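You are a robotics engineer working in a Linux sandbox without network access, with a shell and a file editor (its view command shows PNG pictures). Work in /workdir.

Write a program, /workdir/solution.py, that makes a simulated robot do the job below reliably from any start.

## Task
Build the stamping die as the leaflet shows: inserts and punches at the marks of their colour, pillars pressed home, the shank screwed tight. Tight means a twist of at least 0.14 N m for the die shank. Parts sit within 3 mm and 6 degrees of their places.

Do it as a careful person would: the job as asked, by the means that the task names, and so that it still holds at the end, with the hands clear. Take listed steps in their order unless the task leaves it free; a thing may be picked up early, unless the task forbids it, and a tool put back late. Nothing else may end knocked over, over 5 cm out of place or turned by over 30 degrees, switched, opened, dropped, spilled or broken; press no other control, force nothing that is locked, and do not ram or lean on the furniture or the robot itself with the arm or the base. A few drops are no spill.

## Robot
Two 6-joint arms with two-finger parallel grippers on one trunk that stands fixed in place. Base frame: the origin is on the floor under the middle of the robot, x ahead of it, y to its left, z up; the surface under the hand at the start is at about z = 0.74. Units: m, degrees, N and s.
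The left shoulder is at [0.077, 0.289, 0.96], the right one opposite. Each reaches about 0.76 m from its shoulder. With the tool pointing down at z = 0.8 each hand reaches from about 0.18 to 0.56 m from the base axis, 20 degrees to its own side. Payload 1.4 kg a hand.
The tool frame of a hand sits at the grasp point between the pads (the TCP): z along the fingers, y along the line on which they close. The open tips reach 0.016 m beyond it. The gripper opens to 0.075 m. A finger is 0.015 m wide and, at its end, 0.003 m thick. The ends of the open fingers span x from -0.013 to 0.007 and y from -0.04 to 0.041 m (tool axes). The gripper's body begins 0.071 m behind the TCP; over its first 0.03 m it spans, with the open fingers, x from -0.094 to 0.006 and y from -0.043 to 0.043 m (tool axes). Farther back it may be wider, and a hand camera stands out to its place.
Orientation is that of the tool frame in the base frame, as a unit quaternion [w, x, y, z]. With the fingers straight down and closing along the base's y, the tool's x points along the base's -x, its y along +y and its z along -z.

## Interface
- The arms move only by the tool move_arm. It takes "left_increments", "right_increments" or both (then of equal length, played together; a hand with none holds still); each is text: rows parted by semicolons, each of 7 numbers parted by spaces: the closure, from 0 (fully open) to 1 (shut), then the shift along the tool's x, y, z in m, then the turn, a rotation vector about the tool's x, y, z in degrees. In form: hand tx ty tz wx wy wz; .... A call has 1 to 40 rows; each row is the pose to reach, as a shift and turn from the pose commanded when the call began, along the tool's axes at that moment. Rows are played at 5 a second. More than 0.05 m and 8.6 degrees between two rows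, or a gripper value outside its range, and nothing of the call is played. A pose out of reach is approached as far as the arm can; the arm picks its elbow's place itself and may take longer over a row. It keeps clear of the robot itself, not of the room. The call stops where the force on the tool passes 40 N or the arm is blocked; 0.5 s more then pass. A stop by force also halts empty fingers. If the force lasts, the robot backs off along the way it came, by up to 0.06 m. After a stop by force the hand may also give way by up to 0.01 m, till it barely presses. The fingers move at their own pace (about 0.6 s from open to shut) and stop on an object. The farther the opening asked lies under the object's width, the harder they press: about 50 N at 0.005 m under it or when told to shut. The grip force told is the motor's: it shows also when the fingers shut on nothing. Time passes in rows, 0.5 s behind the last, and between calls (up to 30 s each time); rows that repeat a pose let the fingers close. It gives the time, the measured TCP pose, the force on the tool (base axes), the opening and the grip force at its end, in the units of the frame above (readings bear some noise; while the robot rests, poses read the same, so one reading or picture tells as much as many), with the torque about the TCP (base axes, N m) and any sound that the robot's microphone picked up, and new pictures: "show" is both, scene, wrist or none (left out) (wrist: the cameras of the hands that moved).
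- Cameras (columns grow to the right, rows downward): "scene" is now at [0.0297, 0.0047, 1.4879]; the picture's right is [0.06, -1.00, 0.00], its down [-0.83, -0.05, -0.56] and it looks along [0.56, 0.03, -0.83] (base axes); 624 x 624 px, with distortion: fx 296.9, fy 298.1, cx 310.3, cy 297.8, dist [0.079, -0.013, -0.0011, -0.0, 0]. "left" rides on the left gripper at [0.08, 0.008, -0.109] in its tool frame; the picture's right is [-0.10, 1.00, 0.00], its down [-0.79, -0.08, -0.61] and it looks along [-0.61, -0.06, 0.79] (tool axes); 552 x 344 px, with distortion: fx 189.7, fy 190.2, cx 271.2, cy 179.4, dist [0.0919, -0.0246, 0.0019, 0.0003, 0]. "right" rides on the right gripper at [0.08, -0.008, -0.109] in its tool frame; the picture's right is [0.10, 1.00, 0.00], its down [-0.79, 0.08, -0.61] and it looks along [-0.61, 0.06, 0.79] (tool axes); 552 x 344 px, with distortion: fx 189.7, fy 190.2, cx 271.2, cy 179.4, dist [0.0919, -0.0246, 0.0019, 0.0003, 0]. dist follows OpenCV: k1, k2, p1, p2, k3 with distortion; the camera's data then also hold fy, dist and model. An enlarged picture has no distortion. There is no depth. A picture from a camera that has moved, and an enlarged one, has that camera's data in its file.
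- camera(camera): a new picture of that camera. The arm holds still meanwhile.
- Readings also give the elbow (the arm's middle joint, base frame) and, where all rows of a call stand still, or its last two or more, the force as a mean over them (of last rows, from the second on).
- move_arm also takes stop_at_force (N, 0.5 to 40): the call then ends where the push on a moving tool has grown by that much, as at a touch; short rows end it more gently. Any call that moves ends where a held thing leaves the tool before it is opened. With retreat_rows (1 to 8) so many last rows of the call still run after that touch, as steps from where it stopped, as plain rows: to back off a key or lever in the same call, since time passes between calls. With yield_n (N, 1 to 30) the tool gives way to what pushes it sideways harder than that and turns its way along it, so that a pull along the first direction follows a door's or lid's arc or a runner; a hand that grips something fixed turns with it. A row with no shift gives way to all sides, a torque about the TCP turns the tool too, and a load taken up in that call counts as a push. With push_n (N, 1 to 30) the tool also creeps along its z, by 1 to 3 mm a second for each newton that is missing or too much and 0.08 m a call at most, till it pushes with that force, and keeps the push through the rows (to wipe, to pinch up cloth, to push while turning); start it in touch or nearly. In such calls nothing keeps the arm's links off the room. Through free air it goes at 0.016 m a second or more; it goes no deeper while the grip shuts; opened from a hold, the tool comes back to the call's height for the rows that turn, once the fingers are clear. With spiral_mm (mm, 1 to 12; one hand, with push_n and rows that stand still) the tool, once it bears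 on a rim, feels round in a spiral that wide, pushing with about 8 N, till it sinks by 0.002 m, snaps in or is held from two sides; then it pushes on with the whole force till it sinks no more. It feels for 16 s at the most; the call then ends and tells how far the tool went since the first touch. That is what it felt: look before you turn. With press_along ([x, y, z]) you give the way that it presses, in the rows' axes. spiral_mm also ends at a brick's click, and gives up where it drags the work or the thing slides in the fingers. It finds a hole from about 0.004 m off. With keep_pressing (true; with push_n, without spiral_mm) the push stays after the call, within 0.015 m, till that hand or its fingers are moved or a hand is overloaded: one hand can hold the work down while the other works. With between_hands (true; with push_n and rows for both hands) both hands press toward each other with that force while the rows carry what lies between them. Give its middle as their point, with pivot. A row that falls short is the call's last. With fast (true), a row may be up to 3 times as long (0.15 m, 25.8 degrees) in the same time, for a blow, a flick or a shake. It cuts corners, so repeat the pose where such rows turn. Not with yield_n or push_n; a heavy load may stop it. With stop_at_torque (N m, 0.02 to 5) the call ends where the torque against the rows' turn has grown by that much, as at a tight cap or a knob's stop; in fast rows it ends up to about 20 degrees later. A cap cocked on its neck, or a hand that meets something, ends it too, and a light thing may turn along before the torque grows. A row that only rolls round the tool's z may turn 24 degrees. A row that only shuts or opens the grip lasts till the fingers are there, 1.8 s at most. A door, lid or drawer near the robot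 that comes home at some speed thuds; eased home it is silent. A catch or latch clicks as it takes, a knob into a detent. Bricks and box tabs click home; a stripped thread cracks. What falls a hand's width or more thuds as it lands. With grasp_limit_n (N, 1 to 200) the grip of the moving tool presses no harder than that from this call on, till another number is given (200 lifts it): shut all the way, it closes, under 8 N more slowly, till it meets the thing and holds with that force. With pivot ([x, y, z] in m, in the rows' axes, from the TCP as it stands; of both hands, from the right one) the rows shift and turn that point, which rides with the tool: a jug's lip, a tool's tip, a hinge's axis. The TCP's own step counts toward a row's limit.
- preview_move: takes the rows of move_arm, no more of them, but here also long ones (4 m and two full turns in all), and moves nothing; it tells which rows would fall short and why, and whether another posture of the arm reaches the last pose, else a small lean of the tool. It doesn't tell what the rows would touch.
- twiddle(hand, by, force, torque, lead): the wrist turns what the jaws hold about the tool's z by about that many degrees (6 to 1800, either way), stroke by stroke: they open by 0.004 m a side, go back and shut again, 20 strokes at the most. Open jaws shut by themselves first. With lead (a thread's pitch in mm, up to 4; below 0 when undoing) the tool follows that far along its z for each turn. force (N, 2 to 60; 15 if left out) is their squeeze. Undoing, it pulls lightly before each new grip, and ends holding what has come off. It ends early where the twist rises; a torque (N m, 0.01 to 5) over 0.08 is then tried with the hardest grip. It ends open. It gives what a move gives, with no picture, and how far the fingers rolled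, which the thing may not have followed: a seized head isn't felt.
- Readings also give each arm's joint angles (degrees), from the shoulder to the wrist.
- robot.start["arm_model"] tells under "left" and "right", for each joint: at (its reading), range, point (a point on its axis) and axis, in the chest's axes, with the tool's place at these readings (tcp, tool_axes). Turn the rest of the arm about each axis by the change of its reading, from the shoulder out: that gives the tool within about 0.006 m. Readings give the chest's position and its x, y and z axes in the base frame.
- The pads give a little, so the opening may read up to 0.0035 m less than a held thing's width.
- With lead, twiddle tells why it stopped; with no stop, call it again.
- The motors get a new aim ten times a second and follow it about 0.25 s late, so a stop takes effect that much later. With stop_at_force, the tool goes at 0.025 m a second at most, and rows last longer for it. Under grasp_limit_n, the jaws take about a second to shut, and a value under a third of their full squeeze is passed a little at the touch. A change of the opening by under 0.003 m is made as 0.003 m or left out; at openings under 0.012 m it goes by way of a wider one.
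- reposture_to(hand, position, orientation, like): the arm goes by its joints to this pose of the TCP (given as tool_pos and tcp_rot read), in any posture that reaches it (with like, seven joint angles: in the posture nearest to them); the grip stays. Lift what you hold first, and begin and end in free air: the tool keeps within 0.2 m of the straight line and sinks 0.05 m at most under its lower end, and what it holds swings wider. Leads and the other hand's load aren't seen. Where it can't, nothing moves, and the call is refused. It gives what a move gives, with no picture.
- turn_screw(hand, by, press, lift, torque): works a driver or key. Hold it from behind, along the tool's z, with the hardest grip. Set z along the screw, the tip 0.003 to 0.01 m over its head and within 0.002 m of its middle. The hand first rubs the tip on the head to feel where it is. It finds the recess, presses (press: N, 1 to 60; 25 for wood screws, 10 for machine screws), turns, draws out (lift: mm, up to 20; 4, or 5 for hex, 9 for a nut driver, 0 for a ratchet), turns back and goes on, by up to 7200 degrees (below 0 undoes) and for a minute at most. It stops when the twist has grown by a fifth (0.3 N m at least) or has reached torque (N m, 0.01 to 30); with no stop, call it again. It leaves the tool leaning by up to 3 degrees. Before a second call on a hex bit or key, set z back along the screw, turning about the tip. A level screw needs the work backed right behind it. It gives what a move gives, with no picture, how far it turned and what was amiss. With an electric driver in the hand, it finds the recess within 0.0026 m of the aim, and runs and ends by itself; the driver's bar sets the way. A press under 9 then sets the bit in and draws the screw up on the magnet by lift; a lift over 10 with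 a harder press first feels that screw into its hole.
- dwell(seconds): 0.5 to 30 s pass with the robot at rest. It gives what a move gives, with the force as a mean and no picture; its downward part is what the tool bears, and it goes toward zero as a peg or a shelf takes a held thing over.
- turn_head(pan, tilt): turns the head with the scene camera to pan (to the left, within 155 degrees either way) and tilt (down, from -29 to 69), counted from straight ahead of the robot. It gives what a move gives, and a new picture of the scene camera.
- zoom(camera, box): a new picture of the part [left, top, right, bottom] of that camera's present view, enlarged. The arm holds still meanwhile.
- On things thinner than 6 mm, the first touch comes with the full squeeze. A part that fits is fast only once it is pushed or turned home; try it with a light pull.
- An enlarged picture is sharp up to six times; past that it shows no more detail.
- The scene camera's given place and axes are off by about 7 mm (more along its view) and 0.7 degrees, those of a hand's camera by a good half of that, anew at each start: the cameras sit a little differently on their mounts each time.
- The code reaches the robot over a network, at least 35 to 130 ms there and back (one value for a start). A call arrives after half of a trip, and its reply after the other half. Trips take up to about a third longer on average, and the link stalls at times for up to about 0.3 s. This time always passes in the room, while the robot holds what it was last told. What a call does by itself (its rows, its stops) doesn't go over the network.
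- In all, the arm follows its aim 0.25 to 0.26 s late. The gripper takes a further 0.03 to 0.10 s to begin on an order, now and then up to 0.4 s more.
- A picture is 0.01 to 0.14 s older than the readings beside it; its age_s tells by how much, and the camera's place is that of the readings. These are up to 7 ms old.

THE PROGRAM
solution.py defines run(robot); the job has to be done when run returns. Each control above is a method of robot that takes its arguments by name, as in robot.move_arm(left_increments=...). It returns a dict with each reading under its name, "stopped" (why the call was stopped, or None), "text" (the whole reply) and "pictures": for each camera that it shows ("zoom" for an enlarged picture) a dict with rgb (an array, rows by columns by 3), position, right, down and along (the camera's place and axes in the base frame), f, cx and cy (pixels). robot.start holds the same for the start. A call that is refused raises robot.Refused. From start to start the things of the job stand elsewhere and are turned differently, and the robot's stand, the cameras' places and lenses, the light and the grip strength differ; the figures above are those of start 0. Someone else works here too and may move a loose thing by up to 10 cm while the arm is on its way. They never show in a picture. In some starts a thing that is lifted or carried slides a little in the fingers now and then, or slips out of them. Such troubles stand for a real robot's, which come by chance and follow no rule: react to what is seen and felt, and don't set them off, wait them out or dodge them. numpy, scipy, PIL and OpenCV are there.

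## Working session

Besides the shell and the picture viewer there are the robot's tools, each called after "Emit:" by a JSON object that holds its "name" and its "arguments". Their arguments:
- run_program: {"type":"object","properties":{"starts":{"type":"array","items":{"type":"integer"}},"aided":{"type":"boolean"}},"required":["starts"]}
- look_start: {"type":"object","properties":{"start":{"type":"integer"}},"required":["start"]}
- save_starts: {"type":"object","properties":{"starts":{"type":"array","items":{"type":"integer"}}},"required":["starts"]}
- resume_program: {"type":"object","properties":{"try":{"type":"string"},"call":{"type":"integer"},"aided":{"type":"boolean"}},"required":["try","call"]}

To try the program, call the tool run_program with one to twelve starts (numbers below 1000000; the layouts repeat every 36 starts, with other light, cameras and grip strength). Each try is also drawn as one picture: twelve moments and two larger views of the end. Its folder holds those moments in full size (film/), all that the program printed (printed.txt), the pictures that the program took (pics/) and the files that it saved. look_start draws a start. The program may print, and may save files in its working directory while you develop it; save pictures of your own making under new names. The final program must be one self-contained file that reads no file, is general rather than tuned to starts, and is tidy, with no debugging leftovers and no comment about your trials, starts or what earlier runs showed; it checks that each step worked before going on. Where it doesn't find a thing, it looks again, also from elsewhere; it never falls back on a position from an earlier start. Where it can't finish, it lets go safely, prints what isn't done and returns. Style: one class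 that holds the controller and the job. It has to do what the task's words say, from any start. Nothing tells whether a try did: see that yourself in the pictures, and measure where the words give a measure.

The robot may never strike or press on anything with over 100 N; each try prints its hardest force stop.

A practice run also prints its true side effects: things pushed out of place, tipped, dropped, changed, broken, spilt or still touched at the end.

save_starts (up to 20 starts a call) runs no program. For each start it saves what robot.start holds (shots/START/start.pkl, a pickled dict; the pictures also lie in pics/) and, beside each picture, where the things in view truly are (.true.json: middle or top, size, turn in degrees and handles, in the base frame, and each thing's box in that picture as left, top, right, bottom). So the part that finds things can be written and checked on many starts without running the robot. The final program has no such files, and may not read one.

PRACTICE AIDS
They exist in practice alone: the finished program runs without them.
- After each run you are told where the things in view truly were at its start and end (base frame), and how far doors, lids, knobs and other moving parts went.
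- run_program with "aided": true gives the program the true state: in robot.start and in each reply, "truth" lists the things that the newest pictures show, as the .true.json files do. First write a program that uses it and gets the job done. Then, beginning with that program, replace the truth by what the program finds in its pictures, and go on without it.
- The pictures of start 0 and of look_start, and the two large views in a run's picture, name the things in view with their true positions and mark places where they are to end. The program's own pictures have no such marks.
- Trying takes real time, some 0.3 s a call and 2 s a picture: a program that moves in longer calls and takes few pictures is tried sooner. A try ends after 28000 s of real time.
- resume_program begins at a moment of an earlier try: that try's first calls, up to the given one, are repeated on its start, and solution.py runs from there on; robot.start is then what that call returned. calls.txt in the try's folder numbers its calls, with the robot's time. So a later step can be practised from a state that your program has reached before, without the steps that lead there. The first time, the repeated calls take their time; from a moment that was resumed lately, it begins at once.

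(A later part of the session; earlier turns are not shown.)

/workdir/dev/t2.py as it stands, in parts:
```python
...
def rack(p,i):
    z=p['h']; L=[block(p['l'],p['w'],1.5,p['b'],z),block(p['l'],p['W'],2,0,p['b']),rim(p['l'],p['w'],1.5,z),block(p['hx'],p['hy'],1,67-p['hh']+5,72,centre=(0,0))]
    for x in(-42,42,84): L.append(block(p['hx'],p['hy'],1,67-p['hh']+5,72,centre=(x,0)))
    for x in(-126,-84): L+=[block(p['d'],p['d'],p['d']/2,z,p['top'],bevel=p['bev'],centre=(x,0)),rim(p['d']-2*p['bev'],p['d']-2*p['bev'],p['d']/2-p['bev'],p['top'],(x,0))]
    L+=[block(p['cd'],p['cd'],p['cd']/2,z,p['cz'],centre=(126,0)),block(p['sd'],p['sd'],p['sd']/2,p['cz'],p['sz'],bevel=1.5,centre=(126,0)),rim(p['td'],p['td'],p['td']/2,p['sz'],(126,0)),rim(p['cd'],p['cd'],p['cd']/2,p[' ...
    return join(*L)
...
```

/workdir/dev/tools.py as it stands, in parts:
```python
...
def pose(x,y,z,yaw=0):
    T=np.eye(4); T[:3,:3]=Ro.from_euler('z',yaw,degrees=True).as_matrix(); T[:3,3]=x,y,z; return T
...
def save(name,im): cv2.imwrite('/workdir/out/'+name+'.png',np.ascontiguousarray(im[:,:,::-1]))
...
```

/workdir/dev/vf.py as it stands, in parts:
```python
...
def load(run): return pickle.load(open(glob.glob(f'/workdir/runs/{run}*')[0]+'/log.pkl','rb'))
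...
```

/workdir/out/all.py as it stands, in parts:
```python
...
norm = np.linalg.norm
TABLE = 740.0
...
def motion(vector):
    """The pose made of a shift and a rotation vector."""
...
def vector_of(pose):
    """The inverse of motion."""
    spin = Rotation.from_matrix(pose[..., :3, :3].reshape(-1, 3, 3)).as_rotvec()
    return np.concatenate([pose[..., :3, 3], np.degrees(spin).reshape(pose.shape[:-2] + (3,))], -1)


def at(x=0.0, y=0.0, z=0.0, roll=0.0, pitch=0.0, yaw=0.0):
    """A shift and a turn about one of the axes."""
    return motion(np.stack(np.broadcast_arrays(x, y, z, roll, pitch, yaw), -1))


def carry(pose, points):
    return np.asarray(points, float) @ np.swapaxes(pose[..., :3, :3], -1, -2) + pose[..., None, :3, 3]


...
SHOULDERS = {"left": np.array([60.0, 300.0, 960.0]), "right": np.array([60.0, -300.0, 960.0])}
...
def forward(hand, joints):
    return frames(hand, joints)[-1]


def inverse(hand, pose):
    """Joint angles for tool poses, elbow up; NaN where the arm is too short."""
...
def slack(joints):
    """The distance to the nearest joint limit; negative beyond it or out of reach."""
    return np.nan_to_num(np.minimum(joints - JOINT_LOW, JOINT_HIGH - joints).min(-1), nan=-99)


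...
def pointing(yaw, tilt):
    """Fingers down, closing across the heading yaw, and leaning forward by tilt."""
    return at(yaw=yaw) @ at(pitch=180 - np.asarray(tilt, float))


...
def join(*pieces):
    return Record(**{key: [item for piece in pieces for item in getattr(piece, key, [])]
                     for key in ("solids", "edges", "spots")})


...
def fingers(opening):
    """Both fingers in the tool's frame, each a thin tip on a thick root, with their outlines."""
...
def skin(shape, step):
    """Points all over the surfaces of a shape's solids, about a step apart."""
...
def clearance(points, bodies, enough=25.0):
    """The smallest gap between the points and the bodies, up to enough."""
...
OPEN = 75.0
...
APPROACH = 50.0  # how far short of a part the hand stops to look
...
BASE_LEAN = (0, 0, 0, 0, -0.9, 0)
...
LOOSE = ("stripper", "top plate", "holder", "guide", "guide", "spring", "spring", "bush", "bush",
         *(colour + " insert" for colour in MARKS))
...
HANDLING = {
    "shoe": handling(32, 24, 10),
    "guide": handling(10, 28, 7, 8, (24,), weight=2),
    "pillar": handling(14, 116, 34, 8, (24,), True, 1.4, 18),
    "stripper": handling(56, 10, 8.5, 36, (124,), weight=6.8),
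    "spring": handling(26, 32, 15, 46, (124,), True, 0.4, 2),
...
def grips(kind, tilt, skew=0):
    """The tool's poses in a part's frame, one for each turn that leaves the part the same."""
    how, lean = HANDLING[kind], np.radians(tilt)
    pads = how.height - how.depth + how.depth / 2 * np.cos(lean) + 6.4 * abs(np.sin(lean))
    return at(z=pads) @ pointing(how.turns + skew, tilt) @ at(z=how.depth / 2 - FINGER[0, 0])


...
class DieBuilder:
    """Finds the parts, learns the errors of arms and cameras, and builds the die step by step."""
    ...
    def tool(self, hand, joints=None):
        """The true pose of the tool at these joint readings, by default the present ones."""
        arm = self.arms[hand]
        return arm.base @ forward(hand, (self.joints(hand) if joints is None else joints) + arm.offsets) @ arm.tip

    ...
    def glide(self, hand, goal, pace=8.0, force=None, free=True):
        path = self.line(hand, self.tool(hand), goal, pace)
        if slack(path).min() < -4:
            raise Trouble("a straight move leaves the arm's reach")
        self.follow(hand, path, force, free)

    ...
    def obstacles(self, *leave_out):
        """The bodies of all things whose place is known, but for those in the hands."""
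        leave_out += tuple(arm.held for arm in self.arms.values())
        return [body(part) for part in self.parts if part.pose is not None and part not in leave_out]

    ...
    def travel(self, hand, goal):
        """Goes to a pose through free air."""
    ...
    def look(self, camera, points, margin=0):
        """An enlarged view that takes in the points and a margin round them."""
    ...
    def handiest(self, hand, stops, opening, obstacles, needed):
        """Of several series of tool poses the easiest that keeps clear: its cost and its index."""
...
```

View /workdir/out/m.png

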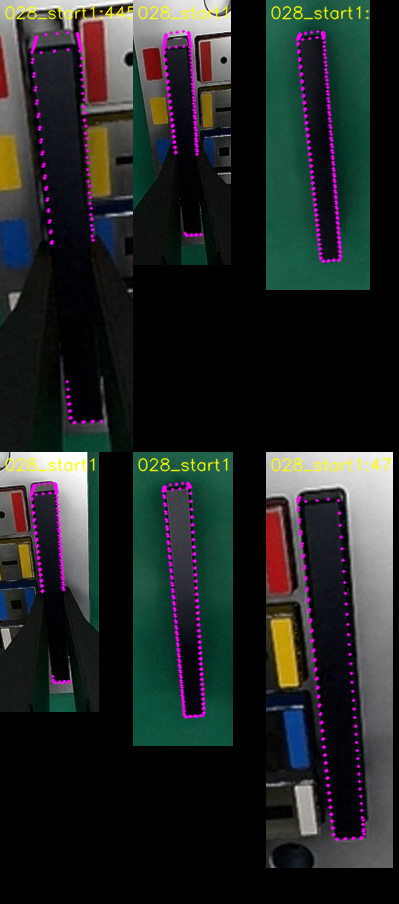

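```bash
cd /workdir; ls shots | tr '\n' ' '; ls shots/2 shots/2/pics; cat dev/t7.py; cat dev/s9.py; python3 - <<'E'
import json,glob,pickle,collections
for s in range(18):
    fs=glob.glob(f'/workdir/shots/{s}/pics/*scene.true.json')
    if not fs: continue
    T=json.load(open(fs[0])); T=T['things'] if isinstance(T,dict) else T
    print(s,len(T),[(t['name'],round(t['centre'][0]*1000),round(t['centre'][1]*1000),round(t['yaw'])) for t in T if t['centre'][0]<.235])
o=pickle.load(open('/workdir/runs/027_start2/prev.pkl','rb'))
c=collections.Counter(''.join(ch for ch in t if not ch.isdigit())[:330] for j,r,t in o)
for k,v in c.most_common(8): print(v,k)
E
```

```text
0 1 10 11 12 13 14 15 16 17 2 3 4 5 6 7 8 9 shots/2:
pics
start.pkl

shots/2/pics:
000_left.json
000_left.png
000_left.true.json
000_right.json
000_right.png
000_right.true.json
000_scene.json
000_scene.png
000_scene.true.json
from lib import *
class Fake:
    def __init__(s,n): s.n=n; s.start=pickle.load(open(f'/workdir/shots/{n}/start.pkl','rb')); s.k=[6,5,4]
    def zoom(s,camera,box):
        f=f'/workdir/runs/008_start{s.n}/pics/{s.k.pop(0):03d}_zoom'; v=loadview(f); return {'pictures':{'zoom':dict(v.raw,rgb=v.rgb)}}
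ims=[]
for n in map(int,sys.argv[1:]):
    t=time.time(); b=DieBuilder(Fake(n)); v=b.panorama(); v.own=[TRUNK]; found=[]; out=[]
    for k in('leaflet','rack','shoe')+LOOSE:
        t1=time.time(); r=b.detect(v,k,found,(150,-600),(800,820),(3,3,5,.7,.7,3))
        if r: found.append((SHAPES[k],r.pose))
        out.append(f"{k[:5]} {r.likeness:.2f}/{r.support:.2f}" if r else k+' NONE')
    print(n,round(time.time()-t,1),*out,sep=' | ')
    ims.append(draw(v,found,[TRUNK],k=1)[:,150:-150])
sheet(ims,1)
from lib import *
O=pickle.load(open('/workdir/runs/027_start2/prev.pkl','rb'))
bad=np.array(['body' in t for j,r,t in O]); J=np.array([o[0] for o in O])
T=forward('left',J); C=carry(T,PALM_SKIN)
def box(xm,zl,zh,ym):
    d=np.stack([C[...,0]-xm,np.maximum(zl-C[...,2],C[...,2]-zh),C[...,1]-ym],-1); return (norm(np.maximum(d,0),axis=-1)+np.minimum(d.max(-1),0)).min(1)
def cyl(r,zl,zh):
    d=np.stack([np.hypot(C[...,0]-60,C[...,1]-300)-r,np.maximum(zl-C[...,2],C[...,2]-zh)],-1); return (norm(np.maximum(d,0),axis=-1)+np.minimum(d.max(-1),0)).min(1)
B={k:box(*k) for k in itertools.product((140,155,165,175),(835,850,865),(897,915,930),(415,435,455))}
Y={k:cyl(*k) for k in itertools.product((0,60,80,100,120),(880,),(960,1000,1050))}
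R=[]
for kb,vb in B.items():
    for ky,vy in Y.items():
        v=np.minimum(vb,vy); ex=v<2.5
        R.append((4*(bad&~ex).sum()+(ex&~bad).sum(),(bad&~ex).sum(),(ex&~bad).sum(),kb,ky))
R.sort(key=lambda r:r[0])
for r in R[:6]: print(r)
v=np.minimum(B[R[0][3]],Y[R[0][4]])
for j,x,t in zip(J[bad&(v>=2.5)],v[bad&(v>=2.5)],np.array([o[2] for o in O])[bad&(v>=2.5)]): print(j.round(),round(x),t[27:110])
0 16 []
1 16 []
2 16 [('die spring', 212, -97, 116), ('die spring', 186, -377, 72), ('slot insert', 174, -193, -74), ('stripper plate', 214, 161, 72)]
3 16 []
4 16 [('bronze bush', 227, -113, 85), ('stripper plate', 226, 285, -99)]
5 16 []
6 16 [('die spring', 225, 73, 98)]
7 16 []
8 16 [('parting insert', 223, -21, 68)]
9 16 [('strip guide', 221, 194, 121), ('form insert', 233, -151, -117)]
10 16 []
11 16 [('pilot insert', 218, -158, -56), ('stripper plate', 217, 371, -95)]
12 16 [('stripper plate', 234, 391, -104)]
13 16 []
14 16 [('bronze bush', 231, 127, 178), ('die spring', 229, -369, -14)]
15 16 []
16 16 []
17 16 []
355 every row is in reach
13 left hand would fall short: row  (row : the arm would meet the robot's body; short by . m and . degrees; no clear posture reaches the last pose from here; it does with the tool turned by [-., ., .] degrees about the base axes)
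7 left hand would fall short: row  (row : the arm would meet the robot's body; short by . m and . degrees; no clear posture reaches the last pose from here; it does with the tool turned by [-., ., -.] degrees about the base axes)
5 left hand would fall short: row  (row : the arm would meet the robot's body; short by . m and . degrees; no clear posture reaches the last pose from here)
5 left hand would fall short: row  (row : the arm would meet the robot's body; short by . m and . degrees; no clear posture reaches the last pose from here; it does with the tool turned by [., ., .] degrees about the base axes)
4 left hand would fall short: row ,  (row : the arm would meet the robot's body; short by . m and . degrees; no clear posture reaches the last pose from here; it does with the tool turned by [-., -., -.] degrees about the base axes)
2 left hand would fall short: row ,  (row : the arm would meet the robot's body; short by . m and . degrees; no clear posture reaches the last pose from here; it does with the tool turned by [-., ., .] degrees about the base axes)
2 left hand would fall short: row  (row : the arm would meet the robot's body; short by . m and . degrees; no clear posture reaches the last pose from here; it does with the tool turned by [., ., -.] degrees about the base axes)
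```

```bash
cd /workdir; cat > dev/fe.py <<'E'
"""offline: is there a take pose for each loose part (truth poses)?"""
from lib import *
import lib
NM={'die spring':'spring','bronze bush':'bush','slot insert':'yellow insert','pilot insert':'red insert','form insert':'blue insert','parting insert':'grey insert','strip guide':'guide','stripper plate':'stripper','die shoe':'shoe'}
class Fake:
    def __init__(s,n): s.start=pickle.load(open(f'/workdir/shots/{n}/start.pkl','rb'))
def world(n):
    b=DieBuilder(Fake(n)); T=json.load(open(f'/workdir/shots/{n}/pics/000_scene.true.json')); T=T['things'] if isinstance(T,dict) else T
    for h,a in b.arms.items(): a.base=at(*SHOULDERS[h])@motion(np.array(BASE_LEAN,float))@at(*-SHOULDERS[h])
    for t in T:
        if t['name'] in NM:
            p=next(p for p in b.parts if p.kind==NM[t['name']] and p.pose is None); p.pose=at(t['centre'][0]*1000,t['centre'][1]*1000,TABLE,yaw=t['yaw'])
        if t['name']=='slot punch': b.rack.pose=at(t['centre'][0]*1000,t['centre'][1]*1000-42,TABLE,yaw=-90)
    return b
if __name__=='__main__':
  for n in map(int,sys.argv[1:]):
    b=world(n); out=[]
    for p in b.parts:
        if p.kind in LOOSE and p.pose is not None and (p.pose[0,3]<260 or min(norm(p.pose[:2,3]-s[:2]) for s in SHOULDERS.values())>560):
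            how=HANDLING[p.kind]; best=(np.inf,)
            for hand,tilt,skew in itertools.product(b.arms,range(-35,51,5),how.skews):
                takes=p.pose@grips(p.kind,tilt,skew); takes=np.stack([takes,takes@at(z=-20),takes@at(z=-APPROACH),at(z=12)@takes],1)
                c,i=b.handiest(hand,takes,min(how.width+10,OPEN),b.obstacles(p),2.5)
                best=min(best,(round(c+(tilt/35)**2,1),hand[0],tilt),key=lambda o:o[0])
            out.append(f"{p.kind}{p.pose[:2,3].round().astype(int)}:{','.join(map(str,best))}")
    print(n,*out,flush=True)
E
python3 dev/fe.py $(seq 0 17)
```

```text
0 guide[702 436]:2.1,l,50 spring[ 634 -172]:0.7,r,30 bush[ 653 -251]:0.8,r,30 yellow insert[582 -15]:1.0,l,35
1 stripper[249 510]:0.0,l,0 guide[662 494]:2.4,l,50 spring[562 -47]:0.5,r,25
2 stripper[214 161]:1.6,l,-35 spring[212 -97]:0.7,l,-5 spring[ 186 -377]:1.5,r,-35 yellow insert[ 174 -193]:inf grey insert[ 236 -314]:0.3,r,-15
3 spring[ 626 -225]:0.5,r,25 bush[ 622 -336]:0.5,r,25 bush[ 236 -373]:0.0,r,-5
4 stripper[226 285]:0.8,l,-30 bush[ 227 -113]:0.0,l,0
5 bush[ 257 -387]:0.0,r,-5
6 stripper[249 487]:0.0,l,-5 guide[663 499]:2.0,l,45 spring[225  73]:0.0,l,-5
7 bush[246 -67]:0.0,l,-5
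8 spring[ 247 -200]:0.0,r,-5 grey insert[223 -21]:0.3,r,-15
9 stripper[235 359]:0.7,l,-15 guide[221 194]:0.5,l,-25 bush[ 655 -161]:1.1,r,35 blue insert[ 233 -151]:0.2,r,-15
10 spring[601  24]:1.0,l,35
11 stripper[217 371]:inf bush[ 634 -387]:0.7,r,25 red insert[ 218 -158]:1.1,r,-25
12 stripper[234 391]:0.0,l,-5 red insert[ 239 -121]:0.0,l,0
13
14 guide[672 428]:1.9,l,45 spring[ 229 -369]:0.1,r,-10 bush[231 127]:0.0,l,-5 blue insert[ 248 -248]:0.0,r,-5
15 guide[626 481]:0.8,l,30 spring[573 -47]:0.6,r,25 bush[ 654 -246]:0.8,r,30
16 bush[ 600 -462]:0.5,r,25 bush[ 695 -319]:2.3,r,35 yellow insert[565 -43]:0.8,r,30
17 bush[723 -72]:inf bush[712  49]:inf
```

```bash
cd /workdir; cat > dev/cfg.py <<'E'
STATE='028_start1/state_40.pkl'
def main(b):
    b.use(None); h='right'
    def probe(x,y,yaw,tilt,z0):
        P=at(x,y,z0+50)@pointing(yaw,tilt); b.travel(h,P); b.glide(h,at(z=-50)@P); out=[]
        for k in range(1,25):
            b.glide(h,at(z=-50-4*k)@P,free=False); T=b.tool(h); f=b.reading[h+'_contact_force'][2]
            out.append((round(T[2,3]-740,1),f))
            if f>6: break
        pts=carry(T,PALM_SKIN); say('tilt',tilt,round(np.degrees(np.arccos(-T[2,2])),1),out[-5:],'model palm low',pts[:,2].min()-740,'tips',carry(T,skin(fingers(75),5))[:,2].min()-740,b.reading[h+'_torque'])
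        if tilt in(60,-45):
            b.look('scene',pts,30)
        b.glide(h,P)
    for t,z in((50,782),(60,800),(70,820)): probe(660,-380,-8,t,z)
    for t,z in((-45,785),): probe(270,-400,-25,t,z)
    b.use(None)
    res=[]
    def prev(h,js):
        path=forward(h,np.vstack([np.linspace(a,c,5)[1:] for a,c in zip([b.arms[h].aim]+js[:-1],js)]))
        st=vector_of(inv(forward(h,b.arms[h].aim))@path)*[1e-3,1e-3,1e-3,1,1,1]
        try: return b.robot._r.preview_move(**{h+'_increments':';'.join('0 '+' '.join(f'{v:.5f}' for v in s) for s in st)})['text']
        except Exception as e: return 'EXC '+str(e)
    import time; t0=time.time(); rng=np.random.default_rng(0)
    while len(res)<1500:
        h=('left','right')[len(res)%2]; sd=1 if h=='left' else -1
        P=at(rng.uniform(140,260),sd*rng.uniform(-250,520),rng.uniform(752,800))@pointing(rng.uniform(-180,180),rng.uniform(-40,55))
        j=inverse(h,P)
        if slack(j)<1: continue
        rm=clearance(carry(P,PALM_SKIN),[TRUNK])
        if not -30<rm<12: continue
        j0=inverse(h,at(70,0,0)@P)
        if slack(j0)<-3: continue
        j1=inverse(h,at(330,sd*400,950)@pointing(0,0))
        res.append((h,j,rm,prev(h,[j1,j0,j])))
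    say('prev',time.time()-t0,sum('every' in r[3] for r in res))
    pickle.dump(res,open('prev.pkl','wb'))
E
```

```text
(no output)
```

Emit:
{"name": "resume_program", "arguments": {"try": "028_start1", "call": 40}}

```text
start 1: the program ran to its end; ended at 161 s after 41 calls; force stops 0; side effects: none; picture: runs/029_start1/film.png
truly, at the start (base frame, m): die shoe middle [0.322, 0.267, 0.752], turned -132.0 degrees; strip guide middle [0.662, 0.494, 0.754], turned 152.0 degrees; die spring middle [0.409, -0.076, 0.756], turned 137.0 degrees; bronze bush middle [0.42, -0.208, 0.751], turned 131.0 degrees; strip guide middle [0.485, 0.233, 0.754], turned 100.0 degrees; die spring middle [0.562, -0.047, 0.756], turned -124.0 degrees; bronze bush middle [0.31, -0.103, 0.751], turned -151.0 degrees; pilot insert middle [0.276, 0.006, 0.752], turned 126.0 degrees; pilot punch middle [0.49, -0.132, 0.778], turned -90.0 degrees; slot insert middle [0.303, 0.081, 0.752], turned -50.0 degrees; slot punch middle [0.49, -0.049, 0.779], turned -90.0 degrees; form insert middle [0.562, -0.13, 0.752], turned -32.0 degrees; form punch middle [0.49, -0.174, 0.778], turned -90.0 degrees; parting insert middle [0.411, 0.04, 0.752], turned 51.0 degrees; parting punch middle [0.49, -0.09, 0.778], turned -90.0 degrees; stripper plate middle [0.249, 0.51, 0.745], turned -75.0 degrees
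truly, at the end (base frame, m): die shoe middle [0.322, 0.267, 0.752], turned -132.0 degrees; strip guide middle [0.662, 0.494, 0.754], turned 152.0 degrees; die spring middle [0.409, -0.076, 0.756], turned 137.0 degrees; bronze bush middle [0.42, -0.208, 0.751], turned 131.0 degrees; strip guide middle [0.485, 0.233, 0.754], turned 100.0 degrees; die spring middle [0.562, -0.047, 0.756], turned -124.0 degrees; bronze bush middle [0.31, -0.103, 0.751], turned -151.0 degrees; pilot insert middle [0.276, 0.006, 0.752], turned 126.0 degrees; pilot punch middle [0.49, -0.132, 0.778], turned -90.0 degrees; slot insert middle [0.303, 0.081, 0.752], turned -50.0 degrees; slot punch middle [0.49, -0.049, 0.779], turned -90.0 degrees; form insert middle [0.562, -0.13, 0.752], turned -32.0 degrees; form punch middle [0.49, -0.174, 0.778], turned -90.0 degrees; parting insert middle [0.411, 0.04, 0.752], turned 51.0 degrees; parting punch middle [0.49, -0.09, 0.778], turned -90.0 degrees; stripper plate middle [0.249, 0.51, 0.745], turned -75.0 degrees
[54 t124 f0] tilt 50 52.3 [(np.float64(18.1), 1.2), (np.float64(18.0), 2.9), (np.float64(18.1), 3.8), (np.float64(17.5), 4.6), (np.float64(17.3), 6.2)] model palm low -10.28 tips 3.26 [0.18, 0.02, 0.14]
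[67 t141 f0] tilt 60 59.8 [(np.float64(37.2), 1.5), (np.float64(29.5), 0.7), (np.float64(29.1), 2.7), (np.float64(29.3), 4.1), (np.float64(28.0), 6.2)] model palm low -17.5 tips 15.16 [0.11, 0.96, -0.13]
[80 t158 f0] tilt 70 71.1 [(np.float64(60.4), 0.9), (np.float64(56.8), 2.0), (np.float64(56.7), 3.4), (np.float64(57.4), 4.2), (np.float64(58.2), 7.1)] model palm low -12.23 tips 47.62 [0.19, 1.27, -0.03]
Traceback (most recent call last):
  File "/workdir/dev/harness.py", line 71, in run
    try: cfg['main'](b)
         ~~~~~~~~~~~^^^
  File "<string>", line 15, in main
  File "<string>", line 5, in probe
  File "/workdir/dev/harness.py", line 49, in g
    try: r=f(self,*a,**k)
           ~^^^^^^^^^^^^^
  File "/workdir/out/all.py", line 806, in travel
    raise Trouble("a pose is out of reach")
lib.Trouble: a pose is out of reach
[81 t161 f0] real 16 cpu 1
```

```bash
cd /workdir; sed -i '/for t,z in/d' dev/cfg.py
```

```text
(no output)
```

Emit:
{"name": "resume_program", "arguments": {"try": "028_start1", "call": 40}}

```text
start 1: the program ran to its end; ended at 276 s after 1500 calls; force stops 0; side effects: none; picture: runs/030_start1/film.png
truly, at the start (base frame, m): die shoe middle [0.322, 0.267, 0.752], turned -132.0 degrees; strip guide middle [0.662, 0.494, 0.754], turned 152.0 degrees; die spring middle [0.409, -0.076, 0.756], turned 137.0 degrees; bronze bush middle [0.42, -0.208, 0.751], turned 131.0 degrees; strip guide middle [0.485, 0.233, 0.754], turned 100.0 degrees; die spring middle [0.562, -0.047, 0.756], turned -124.0 degrees; bronze bush middle [0.31, -0.103, 0.751], turned -151.0 degrees; pilot insert middle [0.276, 0.006, 0.752], turned 126.0 degrees; pilot punch middle [0.49, -0.132, 0.778], turned -90.0 degrees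; slot insert middle [0.303, 0.081, 0.752], turned -50.0 degrees; slot punch middle [0.49, -0.049, 0.779], turned -90.0 degrees; form insert middle [0.562, -0.13, 0.752], turned -32.0 degrees; form punch middle [0.49, -0.174, 0.778], turned -90.0 degrees; parting insert middle [0.411, 0.04, 0.752], turned 51.0 degrees; parting punch middle [0.49, -0.09, 0.778], turned -90.0 degrees; stripper plate middle [0.249, 0.51, 0.745], turned -75.0 degrees
truly, at the end (base frame, m): die shoe middle [0.322, 0.267, 0.752], turned -132.0 degrees; strip guide middle [0.662, 0.494, 0.754], turned 152.0 degrees; die spring middle [0.409, -0.076, 0.756], turned 137.0 degrees; bronze bush middle [0.42, -0.208, 0.751], turned 131.0 degrees; strip guide middle [0.485, 0.233, 0.754], turned 100.0 degrees; die spring middle [0.562, -0.047, 0.756], turned -124.0 degrees; bronze bush middle [0.31, -0.103, 0.751], turned -151.0 degrees; pilot insert middle [0.276, 0.006, 0.752], turned 126.0 degrees; pilot punch middle [0.49, -0.132, 0.778], turned -90.0 degrees; slot insert middle [0.303, 0.081, 0.752], turned -50.0 degrees; slot punch middle [0.49, -0.049, 0.779], turned -90.0 degrees; form insert middle [0.562, -0.13, 0.752], turned -32.0 degrees; form punch middle [0.49, -0.174, 0.778], turned -90.0 degrees; parting insert middle [0.411, 0.04, 0.752], turned 51.0 degrees; parting punch middle [0.49, -0.09, 0.778], turned -90.0 degrees; stripper plate middle [0.249, 0.51, 0.745], turned -75.0 degrees
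[40 t102 f0] prev 166.29 526
[40 t102 f0] real 166 cpu 5
```

```bash
cd /workdir; cat > dev/s10.py <<'E'
from lib import *
import re,collections
from scipy.optimize import minimize
R=pickle.load(open('/workdir/runs/030_start1/prev.pkl','rb'))
print(collections.Counter(re.sub(r'[\d.,-]+','',r[3].split('(')[-1])[:60] for r in R).most_common(6))
keep=[r for r in R if 'every' in r[3] or ('body' in r[3] and '12' in r[3].split('(')[0])]
D=[(r[0],r[1],'every' not in r[3]) for r in keep]+[('left',j,'body' in t) for j,r,t in pickle.load(open('/workdir/runs/027_start2/prev.pkl','rb'))]
T=np.array([forward(h,j) for h,j,_ in D]); bad=np.array([d[2] for d in D]); sg=np.array([1 if d[0]=='left' else -1 for d in D])
print(len(D),bad.sum())
def edges(poly,hw,n=7):
    poly=np.array(poly,float); ring=np.vstack([np.linspace(a,b,n,endpoint=False) for a,b in zip(poly,np.roll(poly,-1,0))])
    return np.vstack([np.c_[ring[:,0],np.full(len(ring),y),ring[:,1]] for y in(-hw,0,hw)])
names='xf zl zh ye r czl czh pxa pxb phw pz0 pz1 wr wz0 wz1 cx cz chw cx2 cz2 cx3 cz3'.split()
p0=np.array([160,845,897,440,70,880,1000,-94,6,44,-70,-110,38,-110,-205,98,-109,22,72,-90,80,-140.])
def parts(p):
    d=dict(zip(names,p)); a=np.arange(12)*np.pi/6
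    return [edges([(d['pxa'],d['pz0']),(d['pxb'],d['pz0']),(d['pxb'],d['pz1']),(d['pxa'],d['pz1'])],d['phw'],6),
      np.vstack([np.c_[-44+d['wr']*np.cos(a),d['wr']*np.sin(a),0*a+z] for z in np.linspace(d['wz0'],d['wz1'],4)]),
      edges([(d['cx3'],d['cz3']),(d['cx'],d['cz']),(d['cx2'],d['cz2']),(20,-115)],d['chw'],4)]
def sd(p,each=False):
    d=dict(zip(names,p)); out=[]
    for P in parts(p):
        C=carry(T,P).astype(np.float32); y=np.abs(C[...,1])
        e=np.stack([C[...,0]-d['xf'],np.maximum(d['zl']-C[...,2],C[...,2]-d['zh']),y-d['ye']]); b=(np.sqrt((np.maximum(e,0)**2).sum(0))+np.minimum(e.max(0),0)).min(1)
        e=np.stack([np.hypot(C[...,0]-60,y-300)-d['r'],np.maximum(d['czl']-C[...,2],C[...,2]-d['czh'])]); c=(np.sqrt((np.maximum(e,0)**2).sum(0))+np.minimum(e.max(0),0)).min(1)
        out+=[b,c]
    return np.array(out) if each else np.min(out,0)
def loss(p):
    v=(sd(p)-10)*np.where(bad,1,-1); return np.log1p(np.log1p(np.exp(np.clip(v/2,-30,30)))).sum()+(((p-p0)/12)**2).sum()*.5
if __name__=='__main__':
    r=minimize(loss,p0,method='L-BFGS-B',options=dict(eps=.3,maxiter=45)); p=r.x
    print(r.fun,dict(zip(names,p.round()))); v=sd(p)-10; e=sd(p,1)
    print('missed',(bad&(v>0)).sum(),np.sort(v[bad&(v>0)]).round(),'false',(~bad&(v<0)).sum(),np.sort(v[~bad&(v<0)]).round())
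    print('who',np.bincount(e.argmin(0)[bad&(v<0)],minlength=6))
    for i in np.flatnonzero(bad&(v>4))[:25]: print(D[i][0],D[i][1].round(),T[i][:3,3].round(),round(v[i]),e[:,i].argmin())
    np.save('/workdir/out/p10.npy',p)
E
time python3 dev/s10.py | sed 's/np.float64//g'
```

```text
[("row : the arm would meet the robot's body; short by  m and  ", 882), ('every row is in reach', 526), (' is at the shoulder); short by  m and  degrees; no clear pos', 88), (' is at the shoulder); short by  m and  degrees; another post', 4)]
1808 926
120.5742682499766 {'xf': (164.0), 'zl': (805.0), 'zh': (850.0), 'ye': (432.0), 'r': (61.0), 'czl': (883.0), 'czh': (1001.0), 'pxa': (-83.0), 'pxb': (-1.0), 'phw': (52.0), 'pz0': (-38.0), 'pz1': (-72.0), 'wr': (33.0), 'wz0': (-110.0), 'wz1': (-205.0), 'cx': (89.0), 'cz': (-111.0), 'chw': (0.0), 'cx2': (69.0), 'cz2': (-106.0), 'cx3': (71.0), 'cz3': (-142.0)}
missed 29 [ 0.  0.  1.  1.  1.  1.  1.  1.  1.  2.  2.  2.  2.  3.  3.  3.  3.  4.  4.  6.  6.  8.  8. 10. 14. 15. 25. 42. 49.] false 25 [-7. -4. -4. -3. -3. -3. -3. -2. -2. -2. -2. -2. -2. -2. -1. -1. -1. -1. -1. -1. -1. -1. -0. -0. -0.]
who [762   0   7   0 114  14]
right [-69.  39. 121.  58. -10.  13.] [ 150. -424.  797.] 6 0
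right [-48.  35. 125.  51.  -3.   4.] [ 169. -405.  782.] 8 0
left [-28.   7. 156.  19. -39. -93.] [246. 282. 775.] 6 0
right [-28.  29. 132.  44.  15. -29.] [ 162. -429.  786.] 4 0
right [-27.  -6. 160.  -1.  15.  27.] [ 254. -424.  799.] 8 4
right [-12.  25. 136.  46.   7. -13.] [ 171. -353.  793.] 14 0
left [ 49.  -8. 139.  48.  -0. -30.] [188. 414. 864.] 42 0
left [-31.  12. 137.  37.  31. -80.] [194.  79. 849.] 15 0
left [ 73.   9. 127.  59.  14. -42.] [178. 456. 874.] 49 0
left [  7.  -0. 137.  59.   7. -22.] [187. 279. 869.] 25 5
left [ 46.  -3. 157.  -2. -17. -29.] [210. 494. 800.] 10 4
real	0m15.246s
user	0m17.803s
sys	0m2.019s
```

```bash
cd /workdir; cat > dev/s11.py <<'E'
import s10
from lib import *
p=np.load('/workdir/out/p10.npy')
def explore(kind,x,y,yaws,rolls,hands=('left','right')):
    out=[]
    G=np.array(list(itertools.product(yaws,range(-45,56,5),rolls)),float); how=HANDLING[kind]; lean=np.radians(G[:,1])
    pads=how.height-how.depth+how.depth/2*np.cos(lean)+6.4*abs(np.sin(lean))
    P=at(x,y,740+pads)@pointing(G[:,0],G[:,1])@at(roll=G[:,2])@at(z=how.depth/2-15)
    low=carry(P,np.array([[-94,46,-69],[-94,-46,-69],[98,25,-109],[98,-25,-109.]]))[...,2].min(1)-740
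    for h in hands:
        ok=(low>3); m=np.full(len(P),99.)
        for Q in(P,at(z=12)@P,P@at(z=-20)):
            ok&=slack(inverse(h,Q))>2; s10.T=Q; m=np.minimum(m,s10.sd(p)-10)
        i=np.flatnonzero(ok); i=i[np.argsort(-m[i])][:7]
        print(kind,x,y,h,'rolls',rolls,[(*G[k].astype(int).tolist(),round(m[k])) for k in i])
explore('yellow insert',174,-193,[-74,16,106,196],[0])
explore('yellow insert',174,-193,range(0,360,10),[0])
explore('yellow insert',174,-193,[-74,16,106,196],[-15,15])
for yaw in (0,22,45,67): explore('yellow insert',174,-193,yaw+np.arange(4)*90,[0])
explore('stripper',217,371,[-95,85],[0])
explore('spring',186,-377,range(0,360,15),[0])
explore('stripper',214,161,[72,252],[0])
E
python3 dev/s11.py | tail -19
```

```text
yellow insert 174 -193 right rolls [0] [(16, -45, 0, 20), (16, -40, 0, 17), (16, -35, 0, 14), (16, -30, 0, 11), (16, -25, 0, 7), (16, -20, 0, 3), (16, -15, 0, -1)]
yellow insert 174 -193 left rolls [0] [(20, -45, 0, 16), (20, -40, 0, 13), (20, -35, 0, 10), (10, -20, 0, 9), (20, -30, 0, 7), (0, -5, 0, 6), (30, -45, 0, 5)]
yellow insert 174 -193 right rolls [0] [(0, -45, 0, 36), (0, -40, 0, 33), (0, -35, 0, 29), (10, -45, 0, 26), (350, -45, 0, 26), (0, -30, 0, 26), (350, -40, 0, 23)]
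yellow insert 174 -193 left rolls [-15, 15] [(16, -45, 15, 8), (16, -40, 15, 5), (16, -35, 15, 3), (16, -30, 15, 0), (16, -25, 15, -2), (16, -20, 15, -5), (16, -15, 15, -8)]
yellow insert 174 -193 right rolls [-15, 15] [(16, -45, -15, 32), (16, -40, -15, 28), (16, -35, -15, 24), (16, -30, -15, 20), (16, -25, -15, 16), (16, -20, -15, 11), (16, -45, 15, 8)]
yellow insert 174 -193 left rolls [0] [(0, -5, 0, 6), (0, 0, 0, 1), (0, 5, 0, -6), (0, 10, 0, -13), (0, 15, 0, -20), (0, 20, 0, -24), (0, 25, 0, -29)]
yellow insert 174 -193 right rolls [0] [(0, -45, 0, 36), (0, -40, 0, 33), (0, -35, 0, 29), (0, -30, 0, 26), (0, -25, 0, 22), (0, -20, 0, 18), (0, -15, 0, 14)]
yellow insert 174 -193 left rolls [0] [(22, -45, 0, 14), (22, -40, 0, 11), (22, -35, 0, 8), (22, -30, 0, 5), (22, -25, 0, 1), (22, -20, 0, -3), (22, -15, 0, -6)]
yellow insert 174 -193 right rolls [0] [(22, -45, 0, 14), (22, -40, 0, 11), (22, -35, 0, 8), (22, -30, 0, 5), (22, -25, 0, 1), (22, -20, 0, -3), (22, -15, 0, -6)]
yellow insert 174 -193 left rolls [0] [(45, -45, 0, -11), (45, -40, 0, -13), (45, -35, 0, -16), (45, -30, 0, -18), (225, 55, 0, -25), (225, 50, 0, -29), (225, 25, 0, -31)]
yellow insert 174 -193 right rolls [0] [(45, -45, 0, -11), (315, -45, 0, -11), (315, -40, 0, -13), (45, -40, 0, -13), (45, -35, 0, -16), (315, -35, 0, -16), (315, -30, 0, -18)]
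yellow insert 174 -193 left rolls [0] [(337, 5, 0, -25), (337, 10, 0, -30), (247, 25, 0, -31), (337, 25, 0, -31), (247, 45, 0, -32), (247, 40, 0, -32), (247, 35, 0, -32)]
yellow insert 174 -193 right rolls [0] [(337, -45, 0, 13), (337, -40, 0, 10), (337, -35, 0, 7), (337, -30, 0, 4), (337, -25, 0, 0), (337, -20, 0, -4), (337, -15, 0, -7)]
stripper 217 371 left rolls [0] [(85, -40, 0, -5), (85, -35, 0, -5), (85, -30, 0, -6), (85, -25, 0, -6), (85, -20, 0, -7), (85, -15, 0, -7), (85, -10, 0, -7)]
stripper 217 371 right rolls [0] [(85, 50, 0, -15)]
spring 186 -377 left rolls [0] [(255, 55, 0, -32), (270, 50, 0, -32), (285, 50, 0, -32), (270, 55, 0, -32), (285, 55, 0, -32), (300, 55, 0, -33)]
spring 186 -377 right rolls [0] [(0, -45, 0, 45), (0, -40, 0, 42), (0, -35, 0, 39), (0, -30, 0, 36), (0, -25, 0, 33), (345, -45, 0, 31), (15, -45, 0, 31)]
stripper 214 161 left rolls [0] [(72, -40, 0, 3), (72, -35, 0, 1), (72, -30, 0, -1), (72, -25, 0, -2), (72, -20, 0, -3), (72, -15, 0, -5), (72, -10, 0, -6)]
stripper 214 161 right rolls [0] [(72, 0, 0, -9), (72, 5, 0, -11), (72, 10, 0, -14), (72, 15, 0, -16), (72, 20, 0, -19), (72, 25, 0, -21), (72, 30, 0, -24)]
```

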